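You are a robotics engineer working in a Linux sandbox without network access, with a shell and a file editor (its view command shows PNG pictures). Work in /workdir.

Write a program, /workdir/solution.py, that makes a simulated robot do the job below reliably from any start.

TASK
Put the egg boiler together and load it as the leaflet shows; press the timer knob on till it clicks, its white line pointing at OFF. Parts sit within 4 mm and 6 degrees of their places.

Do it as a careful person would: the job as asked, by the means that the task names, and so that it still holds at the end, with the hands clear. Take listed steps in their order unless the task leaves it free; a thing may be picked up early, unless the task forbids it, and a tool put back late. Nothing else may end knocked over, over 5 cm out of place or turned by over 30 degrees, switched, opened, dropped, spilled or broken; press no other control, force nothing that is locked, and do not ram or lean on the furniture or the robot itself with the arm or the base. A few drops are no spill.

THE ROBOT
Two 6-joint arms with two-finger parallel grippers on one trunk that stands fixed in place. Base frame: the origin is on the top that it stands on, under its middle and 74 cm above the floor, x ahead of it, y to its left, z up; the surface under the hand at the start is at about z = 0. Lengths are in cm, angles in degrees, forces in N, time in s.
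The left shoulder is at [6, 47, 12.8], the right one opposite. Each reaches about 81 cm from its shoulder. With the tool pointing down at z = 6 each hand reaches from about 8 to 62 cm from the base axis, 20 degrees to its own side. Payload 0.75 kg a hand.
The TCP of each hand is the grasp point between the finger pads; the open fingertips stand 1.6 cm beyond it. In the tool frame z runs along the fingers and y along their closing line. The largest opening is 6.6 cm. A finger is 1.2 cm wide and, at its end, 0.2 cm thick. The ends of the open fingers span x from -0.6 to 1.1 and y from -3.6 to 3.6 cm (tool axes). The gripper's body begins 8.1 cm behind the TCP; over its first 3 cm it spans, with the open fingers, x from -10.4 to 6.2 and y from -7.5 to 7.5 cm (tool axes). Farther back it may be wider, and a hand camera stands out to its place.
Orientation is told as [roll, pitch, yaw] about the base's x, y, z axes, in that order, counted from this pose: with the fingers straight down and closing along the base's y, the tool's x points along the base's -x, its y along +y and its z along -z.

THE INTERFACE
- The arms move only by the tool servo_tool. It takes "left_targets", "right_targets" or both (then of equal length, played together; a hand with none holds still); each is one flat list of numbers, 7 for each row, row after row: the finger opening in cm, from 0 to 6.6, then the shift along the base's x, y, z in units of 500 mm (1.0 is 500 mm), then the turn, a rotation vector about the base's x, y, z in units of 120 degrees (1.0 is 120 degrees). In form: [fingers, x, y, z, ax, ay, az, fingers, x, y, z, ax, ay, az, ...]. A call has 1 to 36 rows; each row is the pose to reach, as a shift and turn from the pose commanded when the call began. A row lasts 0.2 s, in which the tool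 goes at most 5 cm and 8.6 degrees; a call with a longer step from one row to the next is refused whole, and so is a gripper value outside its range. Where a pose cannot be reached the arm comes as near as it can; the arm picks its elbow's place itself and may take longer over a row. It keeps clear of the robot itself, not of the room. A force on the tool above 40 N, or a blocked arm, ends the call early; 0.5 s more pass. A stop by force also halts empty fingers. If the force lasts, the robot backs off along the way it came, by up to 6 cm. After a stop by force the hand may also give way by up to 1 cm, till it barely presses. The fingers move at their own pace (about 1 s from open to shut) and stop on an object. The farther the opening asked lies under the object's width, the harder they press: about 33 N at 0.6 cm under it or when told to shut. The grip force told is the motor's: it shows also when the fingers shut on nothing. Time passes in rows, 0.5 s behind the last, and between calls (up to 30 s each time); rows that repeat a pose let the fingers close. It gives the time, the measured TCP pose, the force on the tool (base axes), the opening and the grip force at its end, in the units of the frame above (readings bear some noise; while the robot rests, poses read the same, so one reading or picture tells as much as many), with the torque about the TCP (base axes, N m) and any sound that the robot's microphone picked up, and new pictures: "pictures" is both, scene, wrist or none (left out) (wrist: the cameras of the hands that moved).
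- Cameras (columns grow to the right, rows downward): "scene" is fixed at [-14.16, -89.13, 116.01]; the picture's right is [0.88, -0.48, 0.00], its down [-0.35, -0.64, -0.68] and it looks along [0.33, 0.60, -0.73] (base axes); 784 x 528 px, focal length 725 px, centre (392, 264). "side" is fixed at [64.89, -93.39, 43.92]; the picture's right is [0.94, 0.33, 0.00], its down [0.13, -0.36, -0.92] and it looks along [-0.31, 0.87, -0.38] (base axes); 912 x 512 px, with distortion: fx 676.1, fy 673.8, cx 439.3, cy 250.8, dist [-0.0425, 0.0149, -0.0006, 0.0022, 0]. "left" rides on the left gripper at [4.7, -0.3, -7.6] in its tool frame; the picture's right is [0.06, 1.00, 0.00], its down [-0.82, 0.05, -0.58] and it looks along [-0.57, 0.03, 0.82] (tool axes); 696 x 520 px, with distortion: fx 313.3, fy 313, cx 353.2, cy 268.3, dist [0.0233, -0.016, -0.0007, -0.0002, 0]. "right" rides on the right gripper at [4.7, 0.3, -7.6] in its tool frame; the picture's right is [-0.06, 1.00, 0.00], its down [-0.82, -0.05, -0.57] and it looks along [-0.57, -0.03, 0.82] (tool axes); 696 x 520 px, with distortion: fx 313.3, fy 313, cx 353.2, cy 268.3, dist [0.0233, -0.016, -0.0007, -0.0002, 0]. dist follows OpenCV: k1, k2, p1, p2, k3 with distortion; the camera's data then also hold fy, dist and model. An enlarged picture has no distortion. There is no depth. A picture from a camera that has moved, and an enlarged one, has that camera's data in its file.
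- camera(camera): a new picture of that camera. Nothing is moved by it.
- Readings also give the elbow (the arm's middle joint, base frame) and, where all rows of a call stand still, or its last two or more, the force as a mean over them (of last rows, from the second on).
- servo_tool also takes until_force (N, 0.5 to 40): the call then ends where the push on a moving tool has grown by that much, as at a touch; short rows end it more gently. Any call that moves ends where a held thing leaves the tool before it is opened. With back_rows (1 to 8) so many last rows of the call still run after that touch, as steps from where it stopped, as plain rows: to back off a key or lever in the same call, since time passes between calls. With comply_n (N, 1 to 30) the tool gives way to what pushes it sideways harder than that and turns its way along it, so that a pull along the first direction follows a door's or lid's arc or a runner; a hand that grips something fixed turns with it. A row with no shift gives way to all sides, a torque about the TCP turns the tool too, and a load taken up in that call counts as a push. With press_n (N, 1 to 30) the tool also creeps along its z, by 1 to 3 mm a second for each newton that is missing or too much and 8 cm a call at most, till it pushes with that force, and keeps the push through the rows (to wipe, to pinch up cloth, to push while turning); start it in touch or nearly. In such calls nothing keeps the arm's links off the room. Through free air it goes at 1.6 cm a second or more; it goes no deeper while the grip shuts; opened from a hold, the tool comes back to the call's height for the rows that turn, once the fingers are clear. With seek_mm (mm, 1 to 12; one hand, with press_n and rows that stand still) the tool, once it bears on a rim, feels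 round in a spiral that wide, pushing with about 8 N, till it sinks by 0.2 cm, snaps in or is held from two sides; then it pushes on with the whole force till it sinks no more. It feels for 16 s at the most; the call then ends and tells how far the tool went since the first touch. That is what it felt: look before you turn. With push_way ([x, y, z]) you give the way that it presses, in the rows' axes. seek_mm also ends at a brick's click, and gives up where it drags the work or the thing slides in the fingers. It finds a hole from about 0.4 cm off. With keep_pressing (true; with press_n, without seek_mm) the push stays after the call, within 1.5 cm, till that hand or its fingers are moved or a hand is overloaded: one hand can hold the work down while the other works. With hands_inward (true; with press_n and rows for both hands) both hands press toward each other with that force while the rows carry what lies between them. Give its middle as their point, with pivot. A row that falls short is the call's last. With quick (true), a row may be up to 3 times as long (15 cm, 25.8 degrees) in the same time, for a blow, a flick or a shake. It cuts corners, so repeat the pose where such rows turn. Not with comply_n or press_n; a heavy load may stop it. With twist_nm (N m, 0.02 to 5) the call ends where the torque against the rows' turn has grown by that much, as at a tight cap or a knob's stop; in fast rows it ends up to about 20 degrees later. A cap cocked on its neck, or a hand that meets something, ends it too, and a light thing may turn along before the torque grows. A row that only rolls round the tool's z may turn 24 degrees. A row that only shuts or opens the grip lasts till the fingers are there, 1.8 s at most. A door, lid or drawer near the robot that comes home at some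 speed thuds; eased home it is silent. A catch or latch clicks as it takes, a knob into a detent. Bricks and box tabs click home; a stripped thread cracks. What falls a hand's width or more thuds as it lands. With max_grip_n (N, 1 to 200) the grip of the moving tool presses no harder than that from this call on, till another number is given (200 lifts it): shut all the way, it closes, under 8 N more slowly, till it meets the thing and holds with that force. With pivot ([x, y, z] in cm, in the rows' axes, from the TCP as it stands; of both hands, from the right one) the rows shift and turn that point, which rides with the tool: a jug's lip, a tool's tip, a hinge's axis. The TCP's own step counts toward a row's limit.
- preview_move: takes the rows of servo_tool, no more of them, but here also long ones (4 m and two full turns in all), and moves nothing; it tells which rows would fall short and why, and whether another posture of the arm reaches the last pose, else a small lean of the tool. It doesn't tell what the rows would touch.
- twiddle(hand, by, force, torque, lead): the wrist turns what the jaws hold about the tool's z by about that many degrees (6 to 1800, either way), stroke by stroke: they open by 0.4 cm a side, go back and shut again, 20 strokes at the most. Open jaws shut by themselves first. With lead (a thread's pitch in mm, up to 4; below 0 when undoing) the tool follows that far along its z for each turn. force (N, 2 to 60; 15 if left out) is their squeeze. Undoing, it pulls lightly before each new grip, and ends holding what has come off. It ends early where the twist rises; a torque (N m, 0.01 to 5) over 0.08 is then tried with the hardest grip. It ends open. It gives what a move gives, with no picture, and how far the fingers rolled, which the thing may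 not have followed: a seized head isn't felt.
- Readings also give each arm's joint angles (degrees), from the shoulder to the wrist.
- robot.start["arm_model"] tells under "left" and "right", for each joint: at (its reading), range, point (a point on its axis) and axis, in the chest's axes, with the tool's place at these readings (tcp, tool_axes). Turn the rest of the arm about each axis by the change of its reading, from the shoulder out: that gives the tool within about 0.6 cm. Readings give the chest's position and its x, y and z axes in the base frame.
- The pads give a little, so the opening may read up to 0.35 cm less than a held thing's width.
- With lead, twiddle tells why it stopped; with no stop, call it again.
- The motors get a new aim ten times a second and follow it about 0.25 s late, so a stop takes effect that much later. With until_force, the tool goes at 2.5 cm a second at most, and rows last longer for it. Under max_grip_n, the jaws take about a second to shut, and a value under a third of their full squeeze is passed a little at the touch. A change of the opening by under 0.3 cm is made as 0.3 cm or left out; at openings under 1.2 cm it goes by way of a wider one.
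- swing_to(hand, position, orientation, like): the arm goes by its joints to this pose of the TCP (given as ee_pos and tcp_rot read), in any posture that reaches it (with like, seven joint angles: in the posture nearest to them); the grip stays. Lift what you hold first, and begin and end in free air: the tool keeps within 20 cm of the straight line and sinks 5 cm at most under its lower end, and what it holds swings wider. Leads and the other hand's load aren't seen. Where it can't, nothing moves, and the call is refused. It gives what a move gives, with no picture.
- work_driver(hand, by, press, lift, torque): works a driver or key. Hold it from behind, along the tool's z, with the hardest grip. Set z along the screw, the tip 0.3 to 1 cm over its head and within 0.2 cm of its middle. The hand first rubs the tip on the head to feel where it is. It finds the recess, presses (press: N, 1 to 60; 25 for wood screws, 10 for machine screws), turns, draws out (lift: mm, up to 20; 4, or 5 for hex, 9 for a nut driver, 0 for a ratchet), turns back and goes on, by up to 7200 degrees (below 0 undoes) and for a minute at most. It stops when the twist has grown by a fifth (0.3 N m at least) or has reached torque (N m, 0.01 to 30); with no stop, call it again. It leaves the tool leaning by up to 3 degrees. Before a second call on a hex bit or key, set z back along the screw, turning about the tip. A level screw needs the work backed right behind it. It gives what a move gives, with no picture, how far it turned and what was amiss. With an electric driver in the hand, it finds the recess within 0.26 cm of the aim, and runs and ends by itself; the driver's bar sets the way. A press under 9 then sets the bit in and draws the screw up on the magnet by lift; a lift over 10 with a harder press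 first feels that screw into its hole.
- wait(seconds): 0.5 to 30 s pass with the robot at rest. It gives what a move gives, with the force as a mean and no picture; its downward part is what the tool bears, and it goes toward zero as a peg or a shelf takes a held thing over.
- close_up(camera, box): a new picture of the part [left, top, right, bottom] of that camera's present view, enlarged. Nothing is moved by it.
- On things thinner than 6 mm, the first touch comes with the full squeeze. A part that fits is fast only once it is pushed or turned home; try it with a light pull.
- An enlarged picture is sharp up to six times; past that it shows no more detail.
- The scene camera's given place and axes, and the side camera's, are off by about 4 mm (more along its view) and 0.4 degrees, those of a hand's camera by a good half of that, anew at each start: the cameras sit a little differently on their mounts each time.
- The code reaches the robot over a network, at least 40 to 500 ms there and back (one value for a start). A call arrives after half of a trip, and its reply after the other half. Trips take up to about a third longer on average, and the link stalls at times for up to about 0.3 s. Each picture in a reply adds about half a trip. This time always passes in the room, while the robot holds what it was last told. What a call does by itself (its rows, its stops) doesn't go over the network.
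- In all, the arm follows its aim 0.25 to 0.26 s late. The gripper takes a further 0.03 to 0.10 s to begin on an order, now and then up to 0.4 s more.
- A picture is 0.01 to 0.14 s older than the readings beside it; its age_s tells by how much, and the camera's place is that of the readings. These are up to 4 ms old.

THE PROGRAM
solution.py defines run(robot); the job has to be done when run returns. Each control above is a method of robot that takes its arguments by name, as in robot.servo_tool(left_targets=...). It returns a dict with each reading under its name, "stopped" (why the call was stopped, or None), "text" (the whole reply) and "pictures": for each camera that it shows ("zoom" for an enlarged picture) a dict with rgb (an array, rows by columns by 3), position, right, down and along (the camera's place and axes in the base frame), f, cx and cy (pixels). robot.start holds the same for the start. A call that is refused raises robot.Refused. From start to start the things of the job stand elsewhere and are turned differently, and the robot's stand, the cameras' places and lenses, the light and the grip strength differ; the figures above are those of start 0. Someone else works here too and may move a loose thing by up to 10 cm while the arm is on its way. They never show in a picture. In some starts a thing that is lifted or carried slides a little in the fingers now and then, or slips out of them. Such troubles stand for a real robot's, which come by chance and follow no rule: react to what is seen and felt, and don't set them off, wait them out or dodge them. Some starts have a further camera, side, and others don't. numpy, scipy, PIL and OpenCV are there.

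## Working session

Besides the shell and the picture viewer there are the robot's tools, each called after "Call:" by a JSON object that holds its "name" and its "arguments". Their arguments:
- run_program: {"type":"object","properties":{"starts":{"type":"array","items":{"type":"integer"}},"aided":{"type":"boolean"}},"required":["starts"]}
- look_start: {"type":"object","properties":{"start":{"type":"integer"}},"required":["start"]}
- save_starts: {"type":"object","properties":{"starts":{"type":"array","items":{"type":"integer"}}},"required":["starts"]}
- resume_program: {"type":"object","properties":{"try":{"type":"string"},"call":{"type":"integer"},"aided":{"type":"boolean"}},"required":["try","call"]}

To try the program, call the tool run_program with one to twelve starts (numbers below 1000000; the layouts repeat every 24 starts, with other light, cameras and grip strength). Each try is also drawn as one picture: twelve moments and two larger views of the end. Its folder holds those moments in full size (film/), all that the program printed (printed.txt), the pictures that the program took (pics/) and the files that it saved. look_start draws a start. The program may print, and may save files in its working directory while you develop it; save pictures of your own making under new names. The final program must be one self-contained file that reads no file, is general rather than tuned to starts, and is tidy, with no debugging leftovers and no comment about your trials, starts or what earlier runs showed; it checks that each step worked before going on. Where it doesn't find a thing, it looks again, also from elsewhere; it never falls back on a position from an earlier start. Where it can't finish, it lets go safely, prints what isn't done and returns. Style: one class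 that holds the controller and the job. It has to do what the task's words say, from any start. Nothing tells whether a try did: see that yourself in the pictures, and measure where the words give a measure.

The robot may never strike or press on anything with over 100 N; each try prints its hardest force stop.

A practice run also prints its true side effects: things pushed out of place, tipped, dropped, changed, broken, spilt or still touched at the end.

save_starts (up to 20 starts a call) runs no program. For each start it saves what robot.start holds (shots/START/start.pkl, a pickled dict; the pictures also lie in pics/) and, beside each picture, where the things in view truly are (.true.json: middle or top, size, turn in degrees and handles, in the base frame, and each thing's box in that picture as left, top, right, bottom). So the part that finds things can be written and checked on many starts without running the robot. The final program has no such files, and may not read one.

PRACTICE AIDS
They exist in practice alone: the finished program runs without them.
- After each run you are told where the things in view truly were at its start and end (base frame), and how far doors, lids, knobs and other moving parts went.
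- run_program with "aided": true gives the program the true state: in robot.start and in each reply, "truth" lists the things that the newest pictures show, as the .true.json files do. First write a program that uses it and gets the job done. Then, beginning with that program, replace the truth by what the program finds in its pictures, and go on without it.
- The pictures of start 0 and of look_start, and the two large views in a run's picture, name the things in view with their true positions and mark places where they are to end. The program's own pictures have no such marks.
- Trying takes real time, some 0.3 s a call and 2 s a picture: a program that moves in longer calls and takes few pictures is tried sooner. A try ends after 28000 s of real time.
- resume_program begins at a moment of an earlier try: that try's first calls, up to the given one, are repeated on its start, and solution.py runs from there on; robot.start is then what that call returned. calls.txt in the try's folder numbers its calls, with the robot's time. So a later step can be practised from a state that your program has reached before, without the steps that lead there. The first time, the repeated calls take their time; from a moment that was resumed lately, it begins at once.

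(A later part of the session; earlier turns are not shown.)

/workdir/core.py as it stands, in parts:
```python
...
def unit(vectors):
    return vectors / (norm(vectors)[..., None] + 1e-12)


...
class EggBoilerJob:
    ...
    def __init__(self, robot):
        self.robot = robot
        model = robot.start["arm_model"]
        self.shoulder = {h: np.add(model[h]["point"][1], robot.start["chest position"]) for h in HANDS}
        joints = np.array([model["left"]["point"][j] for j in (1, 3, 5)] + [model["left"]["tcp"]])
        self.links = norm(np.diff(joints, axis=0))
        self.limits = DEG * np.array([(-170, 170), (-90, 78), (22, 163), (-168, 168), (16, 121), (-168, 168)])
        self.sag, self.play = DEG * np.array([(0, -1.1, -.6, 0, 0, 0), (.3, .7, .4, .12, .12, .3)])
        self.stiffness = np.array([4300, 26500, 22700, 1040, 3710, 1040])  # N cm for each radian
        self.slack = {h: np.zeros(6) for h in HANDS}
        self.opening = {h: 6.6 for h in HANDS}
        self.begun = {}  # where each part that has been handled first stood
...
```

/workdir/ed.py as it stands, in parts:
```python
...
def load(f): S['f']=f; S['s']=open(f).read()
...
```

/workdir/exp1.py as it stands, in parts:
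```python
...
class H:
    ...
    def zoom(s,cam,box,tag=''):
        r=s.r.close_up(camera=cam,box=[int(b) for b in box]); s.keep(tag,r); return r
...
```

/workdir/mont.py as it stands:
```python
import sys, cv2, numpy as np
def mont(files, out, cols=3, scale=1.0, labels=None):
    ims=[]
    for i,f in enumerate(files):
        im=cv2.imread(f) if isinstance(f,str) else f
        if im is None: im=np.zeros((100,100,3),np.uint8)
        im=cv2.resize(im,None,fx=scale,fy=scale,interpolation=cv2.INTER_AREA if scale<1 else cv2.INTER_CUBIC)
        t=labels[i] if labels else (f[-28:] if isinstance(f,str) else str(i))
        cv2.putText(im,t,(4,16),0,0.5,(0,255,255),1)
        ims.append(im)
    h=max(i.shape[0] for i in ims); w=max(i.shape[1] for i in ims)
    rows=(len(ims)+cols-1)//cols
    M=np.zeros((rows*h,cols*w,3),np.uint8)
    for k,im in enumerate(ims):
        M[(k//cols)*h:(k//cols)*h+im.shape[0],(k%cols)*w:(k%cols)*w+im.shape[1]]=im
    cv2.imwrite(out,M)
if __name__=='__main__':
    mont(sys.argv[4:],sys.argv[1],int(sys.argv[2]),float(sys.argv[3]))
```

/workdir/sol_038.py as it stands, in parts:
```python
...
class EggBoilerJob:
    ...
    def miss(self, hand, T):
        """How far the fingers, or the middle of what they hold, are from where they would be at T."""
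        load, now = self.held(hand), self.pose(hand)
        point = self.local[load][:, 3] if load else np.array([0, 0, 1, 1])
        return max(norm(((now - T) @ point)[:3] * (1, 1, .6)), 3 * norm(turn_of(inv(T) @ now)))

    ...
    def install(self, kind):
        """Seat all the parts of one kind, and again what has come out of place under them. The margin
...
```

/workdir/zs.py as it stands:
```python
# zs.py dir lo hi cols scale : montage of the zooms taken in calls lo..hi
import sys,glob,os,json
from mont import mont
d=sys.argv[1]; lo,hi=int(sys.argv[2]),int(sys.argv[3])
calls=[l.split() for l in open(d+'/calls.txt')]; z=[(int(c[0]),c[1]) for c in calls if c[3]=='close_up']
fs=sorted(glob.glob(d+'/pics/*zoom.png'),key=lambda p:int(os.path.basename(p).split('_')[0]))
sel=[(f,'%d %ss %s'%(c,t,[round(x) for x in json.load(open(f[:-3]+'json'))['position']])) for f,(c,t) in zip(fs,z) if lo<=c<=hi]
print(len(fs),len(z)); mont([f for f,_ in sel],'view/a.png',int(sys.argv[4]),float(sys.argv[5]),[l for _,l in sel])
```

View /workdir/view/a.png

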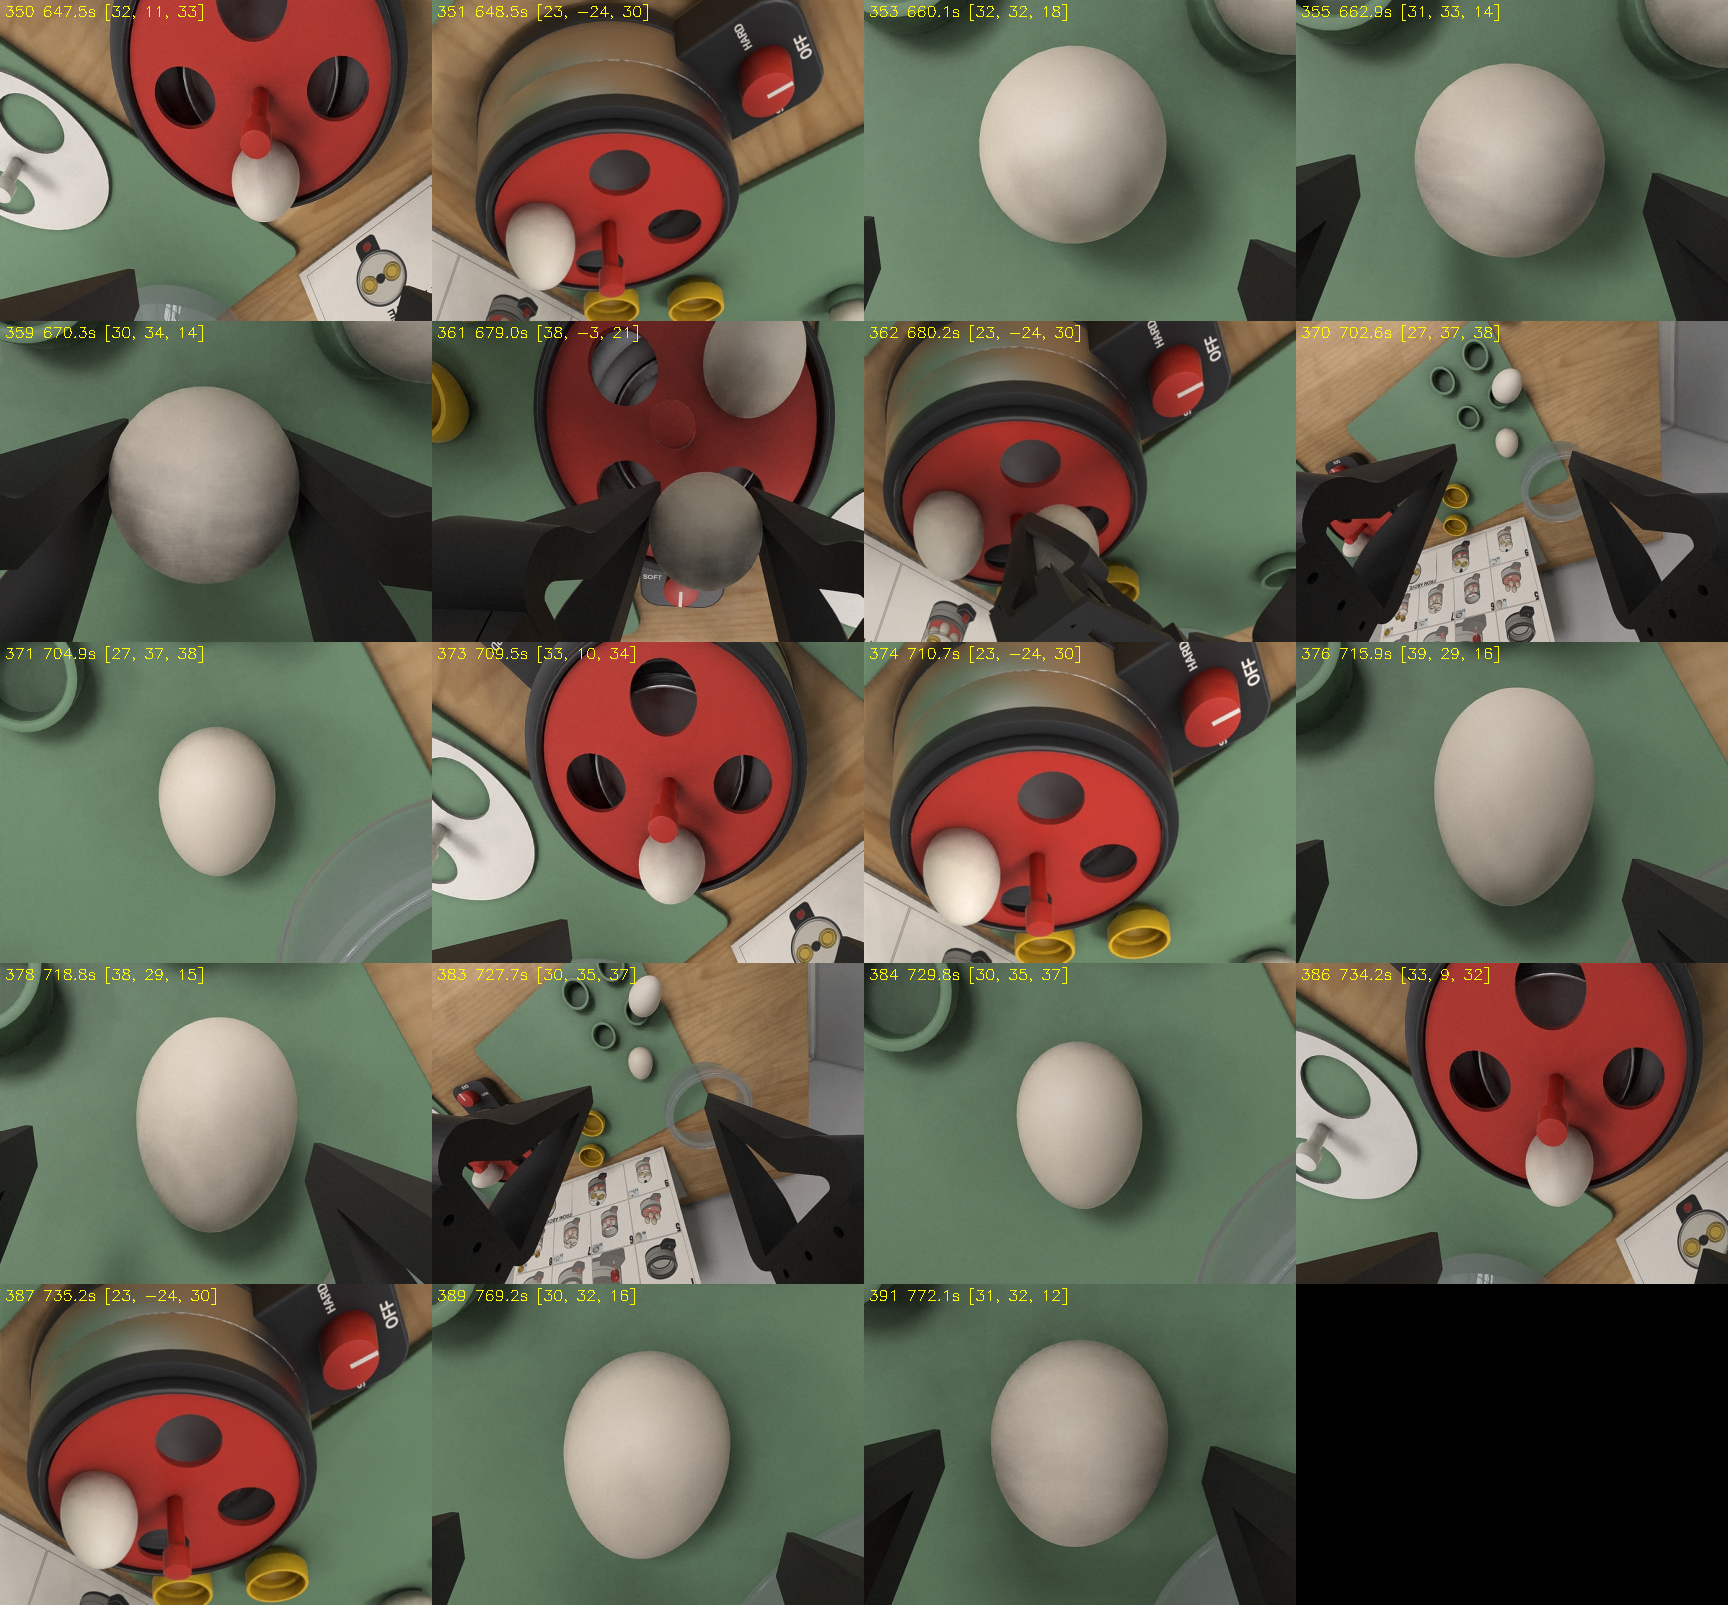

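```bash
cd /workdir && cat > solution.py <<'E'
def run(robot):
    r=robot.camera(camera='scene')
    for k in ('left_ee_pos','left_tcp_rot','left_force','left_gripper_width','left_elbow'): print(k,r.get(k,robot.start.get(k)))
    print(robot.start.get('text','')[:600])
E
```

```text
(no output)
```

Call:
{"name": "resume_program", "arguments": {"try": "038_start145", "call": 359}}

```text
start 145: the program ran to its end; ended at 671 s after 1 calls; force stops 1, the hardest at 41 N; side effects: eb board l is still touched; picture: runs/039_start145/film.png
truly, at the start (base frame, cm): egg boiler base middle [37.0, 0.0, 3.9], turned -90.0 degrees; water dish middle [27.8, -35.3, 1.6], turned 160.0 degrees; red egg rack middle [30.6, 19.9, 3.4], turned -94.0 degrees; white egg middle [18.9, 42.4, 2.9], turned -30.0 degrees; white egg middle [31.9, 40.4, 4.3], turned -90.0 degrees; white egg middle [17.6, 16.5, 2.9], turned -104.0 degrees; white egg middle [31.9, 33.6, 4.3], turned -90.0 degrees; steam ring middle [51.5, 41.7, 4.0], turned -95.0 degrees; white cup rack middle [29.3, -19.8, 3.1], turned -90.0 degrees; poaching cup middle [43.5, 21.0, 2.2], turned -90.0 degrees; poaching cup middle [50.0, 15.5, 2.2], turned -90.0 degrees; boiler lid middle [51.2, -31.7, 5.0], turned 97.0 degrees; timer knob middle [51.3, 3.4, 0.9], turned 2.0 degrees; red napkin middle [30.8, -57.2, 2.1], its own corners [[31.3, -55.2, 0.1], [40.4, -59.6, 0.2], [37.1, -49.0, 0.1], [20.7, -53.4, 0.1]], 33% lying open; green drying board middle [37.5, 28.0, 1.2], turned -90.0 degrees; green drying board middle [37.5, -28.0, 0.4], turned -90.0 degrees
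truly, at the end (base frame, cm): egg boiler base middle [36.7, 0.2, 3.9], turned -91.0 degrees; water dish middle [39.3, 0.2, 4.8], turned 129.0 degrees; red egg rack middle [39.3, 0.3, 9.6], turned -90.0 degrees; white egg middle [18.5, 42.3, 2.8], turned -30.0 degrees; white egg middle [31.8, 40.2, 7.0], turned -90.0 degrees; white egg middle [42.4, -2.8, 9.2], turned -107.0 degrees; white egg middle [31.8, 33.5, 6.6], turned -90.0 degrees; steam ring middle [51.6, 41.9, 5.0], turned -94.0 degrees; white cup rack middle [29.3, -19.8, 3.1], turned -90.0 degrees; poaching cup middle [43.3, 21.0, 3.3], turned -90.0 degrees; poaching cup middle [49.8, 15.5, 2.6], turned -90.0 degrees; boiler lid middle [51.2, -31.7, 5.0], turned 97.0 degrees; timer knob middle [28.5, 0.4, 3.9], turned -92.0 degrees; green drying board middle [37.2, 28.0, 3.0], turned -90.0 degrees; green drying board middle [37.5, -28.0, 0.4], turned -90.0 degrees; egg boiler leaflet middle [65.6, 6.8, 13.3], turned -89.0 degrees
left_ee_pos [31.59, 33.09, 5.62]
left_tcp_rot [-2.1, 21.0, -43.7]
left_force [1.3, -1.9, -16.4]
left_gripper_width 4.12
left_elbow [15.91, 41.21, 41.2]
1.96 times; it has an f, cx and cy of its own
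```

```bash
cd /workdir && cp sol_038.py solution.py && cat > t11.py <<'E'
import re,glob,numpy as np,collections
F=collections.defaultdict(list); S=[]
for f in sorted(glob.glob('runs/0[23]*/printed.txt')):
    L=open(f).read().split('\n'); name=None
    for i,l in enumerate(L):
        m=re.search(r'(ROUTE|RIGHTING) (\D+?)( \d)? (left|right) .*?z \[(.*?)\].*\[(.*?)\]$',l)
        if m: name=m[2]; z=np.array(m[5].split(),float); mid=np.array(m[6].split(),float)
        if 'fingers (0,' in l and i+1<len(L) and 'glide (1,)' in L[i+1]:
            n=L[i+1]; fz=eval(n.split(' F ')[1])[2]; miss=np.array(re.search(r'glide \(1,\) \[(.*?)\]',n)[1].split(),float)
            F[name].append((fz,miss[1] if len(miss)>1 else 0,len(miss),f,l.split()[0]))
            if name=='egg' and 3.6<mid[2]<5.2:
                prev=[x for x in L[i-4:i] if 'track' in x and 'egg' in x][-1:]; w=float(l.split(')')[1].split()[0])
                sh=[x for x in L[i:i+25] if 'in hand: shift' in x][:3]
                if prev and len(sh)>1 and 'err' in prev[0]:
                    e=np.array(re.search(r'err \[(.*?)\]',prev[0])[1].split(),float); s=np.array(re.search(r'shift \[(.*?)\]',sh[-1])[1].split(),float)
                    S.append((e[2],s[2],w,fz,z[2]))
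for k,v in F.items():
    a=np.array([x[:3] for x in v]); print(k,len(a),'Fz pct',np.percentile(a[:,0],[0,1,5,50,95,100]).round(1),'miss',np.percentile(a[:,1],[50,95,99,100]).round(2),[(x[0],x[1],x[3][5:17],x[4]) for x in sorted(v)[:3]])
S=np.array(S); print(len(S)); 
for k,n in enumerate(['errz','shift z','width','fz','toolz']): print(n,np.percentile(S[:,k],[0,2,10,50,90,98,100]).round(2))
E
python t11.py
```

```text
knob 153 Fz pct [-7.3 -7.2 -6.8 -5.8 -4.5 -0.3] miss [0.17 0.4  0.62 0.88] [(-7.3, np.float64(0.13), '035_start3/p', '[163'), (-7.2, np.float64(0.16), '035_start7/p', '[80'), (-7.2, np.float64(0.2), '033_start130', '[58')]
dish 99 Fz pct [-8.2 -8.  -7.5 -6.7 -5.9 -5.1] miss [0.16 0.32 0.37 0.41] [(-8.2, np.float64(0.21), '031_start117', '[160'), (-8.0, np.float64(0.11), '026_start51/', '[89'), (-7.9, np.float64(0.16), '022_start0/p', '[120')]
egg rack 91 Fz pct [-8.  -8.  -7.7 -6.7 -5.6 -4.5] miss [0.16 0.34 0.42 0.53] [(-8.0, np.float64(0.18), '031_start108', '[124'), (-8.0, np.float64(0.2), '026_start49/', '[164'), (-8.0, np.float64(0.27), '023_start32/', '[127')]
egg 438 Fz pct [-9.8 -8.6 -7.8 -6.6 -5.3 -2.9] miss [0.16 0.37 0.5  0.85] [(-9.8, np.float64(0.5), '029_start60/', '[306'), (-9.0, np.float64(0.11), '026_start51/', '[156'), (-8.7, np.float64(0.17), '033_start130', '[187')]
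ring 88 Fz pct [-9.3 -9.2 -8.4 -7.3 -6.2 -5.2] miss [0.24 0.45 0.59 0.62] [(-9.3, np.float64(0.15), '033_start129', '[374'), (-9.2, np.float64(0.31), '026_start51/', '[320'), (-8.7, np.float64(0.36), '026_start52/', '[323')]
cup rack 94 Fz pct [-8.3 -8.2 -7.8 -6.9 -5.  -3.9] miss [0.2  0.41 0.46 0.47] [(-8.3, np.float64(0.16), '023_start29/', '[406'), (-8.2, np.float64(0.12), '030_start104', '[378'), (-8.0, np.float64(0.21), '030_start106', '[388')]
cup 184 Fz pct [-7.3 -7.3 -7.  -6.1 -5.  -3.6] miss [0.15 0.34 0.41 0.44] [(-7.3, np.float64(0.05), '026_start13/', '[389'), (-7.3, np.float64(0.16), '026_start52/', '[402'), (-7.3, np.float64(0.24), '033_start123', '[403')]
lid 75 Fz pct [-8.9 -8.8 -8.5 -7.6 -6.3 -5.5] miss [0.21 0.43 0.61 0.78] [(-8.9, np.float64(0.18), '022_start1/p', '[490'), (-8.8, np.float64(0.18), '023_start32/', '[452'), (-8.6, np.float64(0.11), '030_start103', '[423')]
None 2 Fz pct [-6.  -6.  -6.  -5.6 -5.2 -5.2] miss [0.16 0.22 0.23 0.23] [(-6.0, np.float64(0.23), '035_start3/p', '[60'), (-5.2, np.float64(0.1), '035_start7/p', '[54')]
171
errz [-0.16 -0.14 -0.1   0.03  0.13  0.22  0.27]
shift z [-0.68 -0.46 -0.26 -0.07  0.16  0.33  0.94]
width [3.98 3.99 4.02 4.08 4.13 4.16 5.03]
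fz [-8.3  -8.06 -7.5  -6.6  -5.6  -5.1  -4.7 ]
toolz [-1.   -1.   -1.   -0.98 -0.86 -0.74 -0.74]
```

```bash
cd /workdir
cat > solution.py <<'E'
import sys; sys.path.insert(0,"/workdir"); import dev
class Short(dev.Dev):
    def assemble(s):
        for k in ('knob','dish','egg rack','egg'): s.install(k)
def run(robot): dev.go(robot,Short)
E
```

```text
(no output)
```

Call:
{"name": "run_program", "arguments": {"starts": [145], "aided": true}}

```text
start 145: the program ran to its end; ended at 671 s after 358 calls; force stops 0; side effects: none; picture: runs/040_start145/film.png
truly, at the start (base frame, cm): egg boiler base middle [37.0, 0.0, 3.9], turned -90.0 degrees; water dish middle [27.8, -35.3, 1.6], turned 160.0 degrees; red egg rack middle [30.6, 19.9, 3.4], turned -94.0 degrees; white egg middle [18.9, 42.4, 2.9], turned -30.0 degrees; white egg middle [31.9, 40.4, 4.3], turned -90.0 degrees; white egg middle [17.6, 16.5, 2.9], turned -104.0 degrees; white egg middle [31.9, 33.6, 4.3], turned -90.0 degrees; steam ring middle [51.5, 41.7, 4.0], turned -95.0 degrees; white cup rack middle [29.3, -19.8, 3.1], turned -90.0 degrees; poaching cup middle [43.5, 21.0, 2.2], turned -90.0 degrees; poaching cup middle [50.0, 15.5, 2.2], turned -90.0 degrees; boiler lid middle [51.2, -31.7, 5.0], turned 97.0 degrees; timer knob middle [51.3, 3.4, 0.9], turned 2.0 degrees; red napkin middle [30.8, -57.2, 2.1], its own corners [[31.3, -55.2, 0.1], [40.4, -59.6, 0.2], [37.1, -49.0, 0.1], [20.7, -53.4, 0.1]], 33% lying open; green drying board middle [37.5, 28.0, 1.2], turned -90.0 degrees; green drying board middle [37.5, -28.0, 0.4], turned -90.0 degrees
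truly, at the end (base frame, cm): egg boiler base middle [36.8, 0.2, 3.9], turned -92.0 degrees; water dish middle [39.3, 0.1, 4.8], turned -123.0 degrees; red egg rack middle [39.4, 0.2, 9.6], turned -93.0 degrees; white egg middle [36.4, 3.4, 9.2], turned 137.0 degrees; white egg middle [42.6, 3.1, 9.2], turned -167.0 degrees; white egg middle [42.3, -3.1, 9.2], turned -137.0 degrees; white egg middle [36.1, -2.7, 9.2], turned 110.0 degrees; steam ring middle [51.5, 41.7, 4.0], turned -95.0 degrees; white cup rack middle [29.3, -19.8, 3.1], turned -90.0 degrees; poaching cup middle [43.5, 21.0, 2.2], turned -90.0 degrees; poaching cup middle [50.0, 15.5, 2.2], turned -90.0 degrees; boiler lid middle [51.2, -31.7, 5.0], turned 97.0 degrees; timer knob middle [28.5, 0.5, 3.9], turned -92.0 degrees; red napkin middle [30.8, -57.2, 2.1], its own corners [[31.3, -55.2, 0.1], [40.4, -59.6, 0.2], [37.1, -49.0, 0.1], [20.7, -53.4, 0.1]], 33% lying open; green drying board middle [37.5, 28.0, 1.2], turned -90.0 degrees; green drying board middle [37.5, -28.0, 0.4], turned -90.0 degrees
E [ 3.01 -3.18  9.2 ] tilt 0 yaw -131.0
[357 z144] travel left [26.01 43.01 27.78] q [-11. -18.  96.  -2. 101.   1.] miss [ 0.36 -0.12 -0.63] 6.2s cpu 0.0
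[358 z144] travel right [ 26.01 -42.99  27.78] q [ 12. -18.  97.  -2. 101.  -1.] miss [ 0.25 -0.1  -0.39] 3.4s cpu 0.0
Not in place: ring, cup rack, cup 1, cup 2, lid.
offsets {'left': array([-0.04, -0.19,  0.41,  1.92,  0.42, -1.39]), 'right': array([-0.18,  0.12, -0.86,  1.69, -0.24,  1.34])}
real 867 s {'servo_tool': 575, 'close_up': 173}
```

```bash
cd /workdir && cp sol_038.py solution.py && cat > t12.py <<'E'
import sys,glob,os,json
sys.path.insert(0,'/workdir')
from core import *
from scipy.optimize import least_squares
np.set_printoptions(suppress=True,precision=2)
d='runs/038_start145'
calls=[l.split() for l in open(d+'/calls.txt')]; z=[int(c[0]) for c in calls if c[3]=='close_up']
fs=sorted(glob.glob(d+'/pics/*zoom.png'),key=lambda p:int(os.path.basename(p).split('_')[0]))
cam=np.array([[.06,1,0],[-.82,.05,-.58],[-.57,.03,.82]]).T; eye=np.array([4.7,-.3,-7.6])
for c in map(int,sys.argv[1:]):
    f=fs[z.index(c)]; j=json.load(open(f[:-3]+'json')); im=cv2.imread(f).astype(int)
    m=((im[...,2]>im[...,1])&(im[...,2]>55)).astype(np.uint8); m=cv2.morphologyEx(m,cv2.MORPH_OPEN,np.ones((15,15)))
    C=max(cv2.findContours(m,cv2.RETR_EXTERNAL,cv2.CHAIN_APPROX_NONE)[0],key=cv2.contourArea)[:,0].astype(float)
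    r=unit(np.c_[(C+.5-(j['cx'],j['cy']))/j['f'],np.ones(len(C))])
    s=least_squares(lambda p:np.arccos(r@unit(np.r_[p[:2],1]))-p[2],[0,0,.2],loss='cauchy',f_scale=.003); a=unit(np.r_[s.x[:2],1]); D=2.163/np.sin(s.x[2])
    R=np.array([j['right'],j['down'],j['along']]).T
    print(c,'dist %.2f'%D,'in tool',eye+cam@a*D,'base',np.array(j['position'])+R@a*D,'cam',np.array(j['position']))
E
python t12.py 353 355 359; grep -E "ROUTE egg|fingers \(0, 19|in hand" runs/040_start145/printed.txt | cut -c1-150 | sed -n '/ROUTE egg [1-4]/,$p' | awk '/ROUTE/{n=0} n++<4'
```

```text
353 dist 14.97 in tool [0.53 0.03 6.81] base [31.63 32.84  2.9 ] cam [32.22 32.35 17.86]
355 dist 11.40 in tool [ 0.22 -0.04  2.89] base [31.68 32.95  2.96] cam [31.2  33.31 14.34]
359 dist 8.89 in tool [-0.04 -0.08 -0.09] base [31.61 32.9   5.51] cam [30.33 34.16 14.22]
[239 z100] ROUTE egg 3 left z [ 0.37 -0.21 -0.9 ] y [0.49 0.87 0.  ]  [17.54 16.77  2.76]
[246 z102] fingers (0, 19) 4.03 18.9
[248 z103]   in hand: shift [ 0.22  0.06 -0.19] turn [ 4.31  0.15 -1.65] | egg 3 in base [ 22.54 -16.     5.95] turn [-2.54 -4.02]
[251 z105]   in hand: shift [ 0.16  0.07 -0.05] turn [ 4.68 -0.77 -1.87] | egg 3 in base [-3.29  3.09 12.74] turn [ 0.24 -0.1 ] TRUE [-3.41  3.   12.6
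[267 z111] ROUTE egg 2 left z [-0.32  0.15 -0.94] y [0.44 0.9  0.  ]  [31.75 34.08  4.11]
[273 z113] fingers (0, 19) 4.09 19.2
[275 z114]   in hand: shift [-0.1   0.   -0.13] turn [ 0.26 -0.23 -0.1 ] | egg 2 in base [  8.79 -33.36   7.26] turn [ 0.04 -0.06]
[279 z116]   in hand: shift [-0.08  0.01 -0.14] turn [ 0.25 -0.32 -0.09] | egg 2 in base [ 3.29  3.25 12.91] turn [0.02 0.22] TRUE [ 3.19  3.23 12.7 ]
[297 z122] ROUTE egg 1 left z [ 0.28 -0.04 -0.96] y [0.13 0.99 0.  ]  [31.65 40.92  4.17]
[303 z124] fingers (0, 19) 4.09 19.4
[305 z125]   in hand: shift [ 0.03  0.02 -0.  ] turn [ 0.73 -1.34  0.1 ] | egg 1 in base [  9.19 -40.08   7.56] turn [ 2.11 -0.42]
[308 z127]   in hand: shift [ 0.05  0.02 -0.02] turn [0.69 0.18 0.31] | egg 1 in base [-3.4  -2.88 13.44] turn [-0.47  1.58] TRUE [-3.5  -3.01 13.3 ] 
[323 z133] ROUTE egg 4 left z [-0.26  0.09 -0.96] y [ 0.33  0.95 -0.  ]  [18.63 42.79  2.79]
[329 z135] fingers (0, 19) 4.03 18.4
[331 z136]   in hand: shift [-0.02  0.04 -0.04] turn [1.14 0.07 0.33] | egg 4 in base [ 22.03 -41.66   6.13] turn [ 0.37 -1.23]
[335 z138]   in hand: shift [-0.04  0.04  0.01] turn [1.22 0.47 0.44] | egg 4 in base [ 3.33 -3.17 12.9 ] turn [ 0.94 -0.12] TRUE [ 3.21 -3.18 12.8 ] 
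```

```bash
cd /workdir && d=runs/038_start145 && awk '$2>1000' $d/calls.txt | awk '{printf "%s:%d%s ", $1,$2,($4=="close_up"?"z":"")}'; python zs.py $d 505 575 6 .42
```

```text
497:1019 498:1020z 499:1022 500:1023z 501:1025 502:1028 503:1030 504:1030z 505:1039 506:1040 507:1040z 508:1041z 509:1044 510:1044z 511:1045z 512:1048 513:1049 514:1050z 515:1051z 516:1053 517:1054 518:1057 519:1059 520:1061 521:1062z 522:1063z 523:1069 524:1072 525:1073z 526:1075 527:1076 528:1078 529:1079 530:1080z 531:1082 532:1083 533:1086 534:1088 535:1088z 536:1091 537:1092 538:1094 539:1096 540:1100 541:1100z 542:1103z 543:1107 544:1107z 545:1108z 546:1115 547:1116z 548:1118 549:1119 550:1120z 551:1122 552:1125 553:1127 554:1127z 555:1130 556:1132 557:1134 558:1139 559:1139z 560:1142z 561:1145 562:1146z 563:1147z 564:1181 565:1181z 566:1183 567:1184z 568:1186 569:1187 570:1188 571:1190 572:1191 573:1193 574:1196 575:1196z 576:1198 577:1200 578:1203 579:1206 580:1206z 581:1209z 582:1212 583:1213z 584:1214z 585:1218 586:1218z 587:1221 588:1221z 589:1223 590:1225 591:1226 592:1227 593:1229 594:1231 595:1231z 596:1233 597:1234z 598:1234z 599:1237 600:1237z 601:1238z 602:1240 603:1242 604:1242z 605:1243z 606:1246 607:1246z 608:1247z 609:1249 610:1251 611:1251z 612:1252z 613:1254 614:1255 615:1257 616:1259 617:1262 618:1262z 619:1263z 620:1270 621:1271z 622:1273 623:1274 624:1276 625:1276z 626:1278 627:1279 628:1280 629:1283 630:1285 631:1286z 632:1288 633:1290 634:1292 635:1295 636:1300 637:1300z 638:1303z 639:1306 640:1306z 641:1308z 642:1313 643:1314z 644:1316 645:1316z 646:1318 647:1320 648:1321 649:1322 650:1323 651:1326 652:1328 653:1328z 654:1331 655:1332 656:1334 657:1336 658:1340 659:1344 260 260
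```

View /workdir/view/a.png

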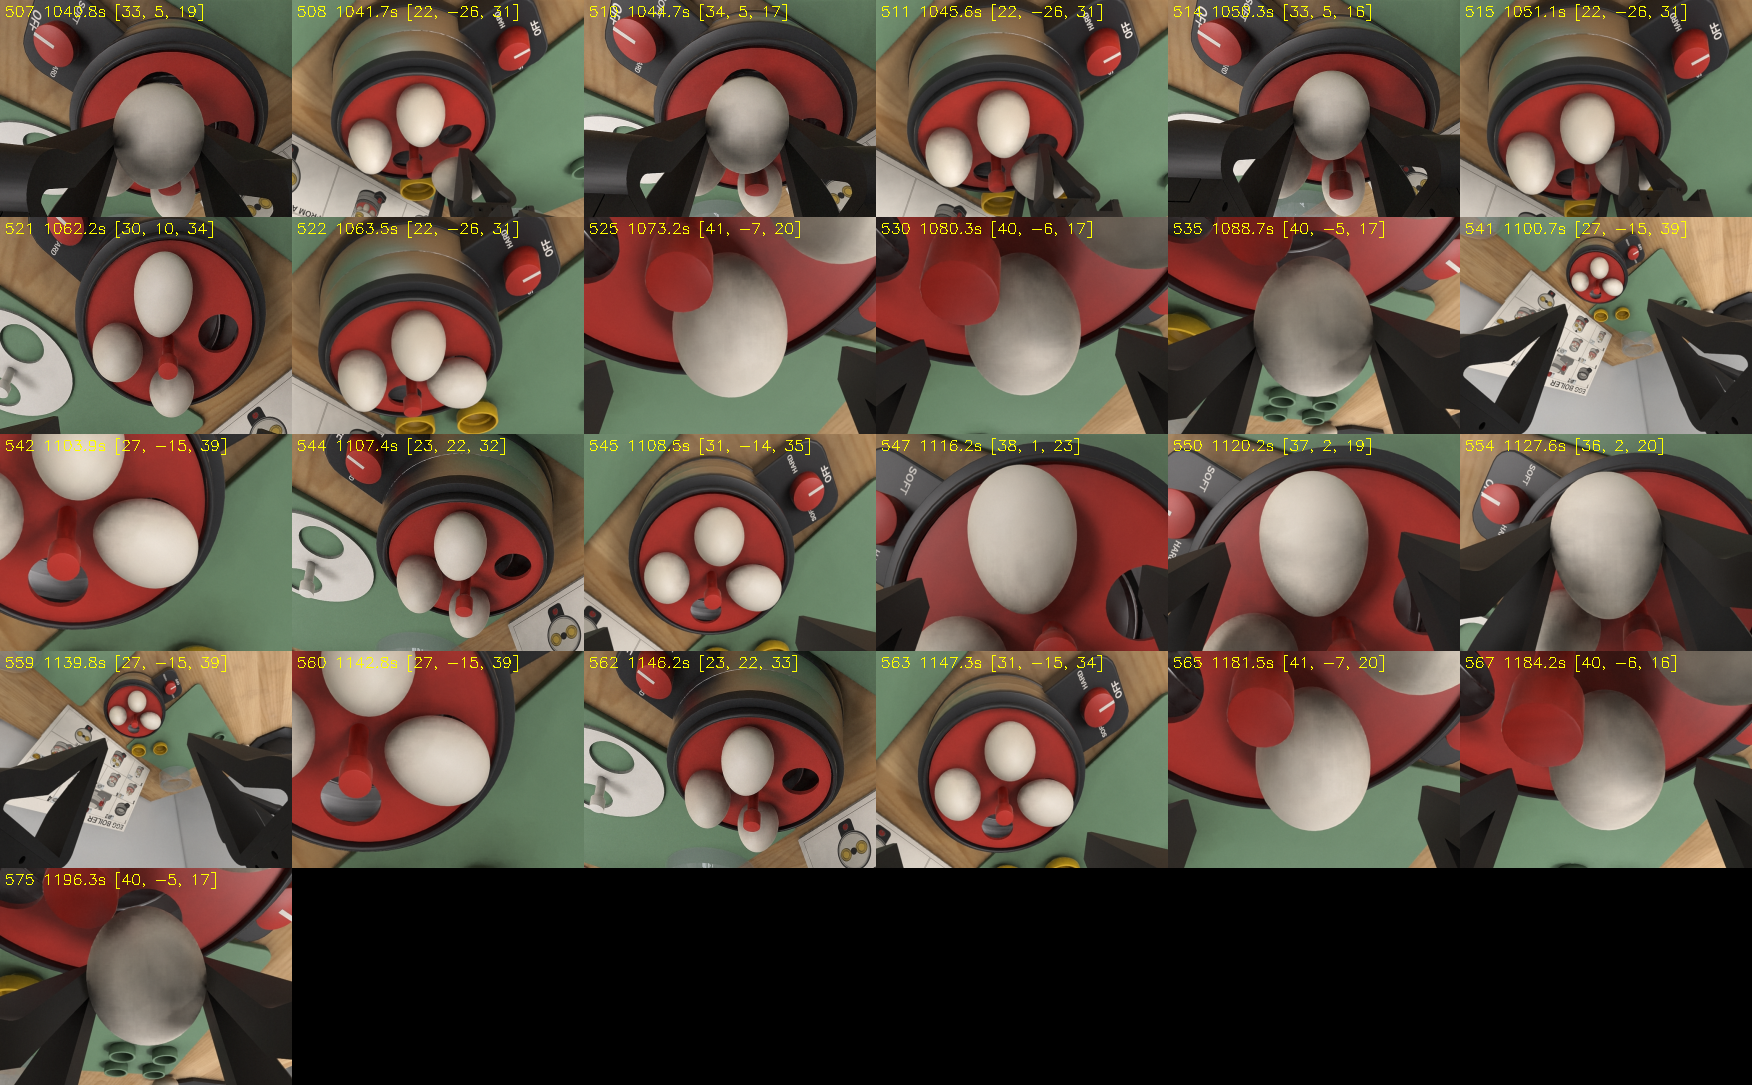

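```bash
cd /workdir && for s in 154 155 153; do python - <<E
import glob,os,json
d='runs/038_start$s'
calls=[l.split() for l in open(d+'/calls.txt')]; z=[(int(c[0]),c[1]) for c in calls if c[3]=='close_up']
fs=sorted(glob.glob(d+'/pics/*zoom.png'),key=lambda p:int(os.path.basename(p).split('_')[0]))
print($s,[c for f,(c,t) in zip(fs,z) if json.load(open(f[:-3]+'json'))['f']<330 and c>55])
E
done
```

```text
154 [125, 135, 158, 178, 181, 185, 194, 211, 297, 405, 421, 424, 428, 473, 479, 483]
155 [64, 67, 76, 79, 87, 152, 170, 180, 197, 469, 472, 476, 525, 531]
153 [84, 102, 105, 113, 116, 124, 127, 136, 139, 144, 153, 171, 177, 218, 226, 247, 251, 273, 276, 284, 309, 317, 440, 460, 463, 471, 577, 580, 583, 590]
```

```bash
cd /workdir && python zs.py runs/038_start154 268 335 7 .36 && cp view/a.png view/b.png && python zs.py runs/038_start153 62 160 8 .32
```

```text
207 207
230 230
```

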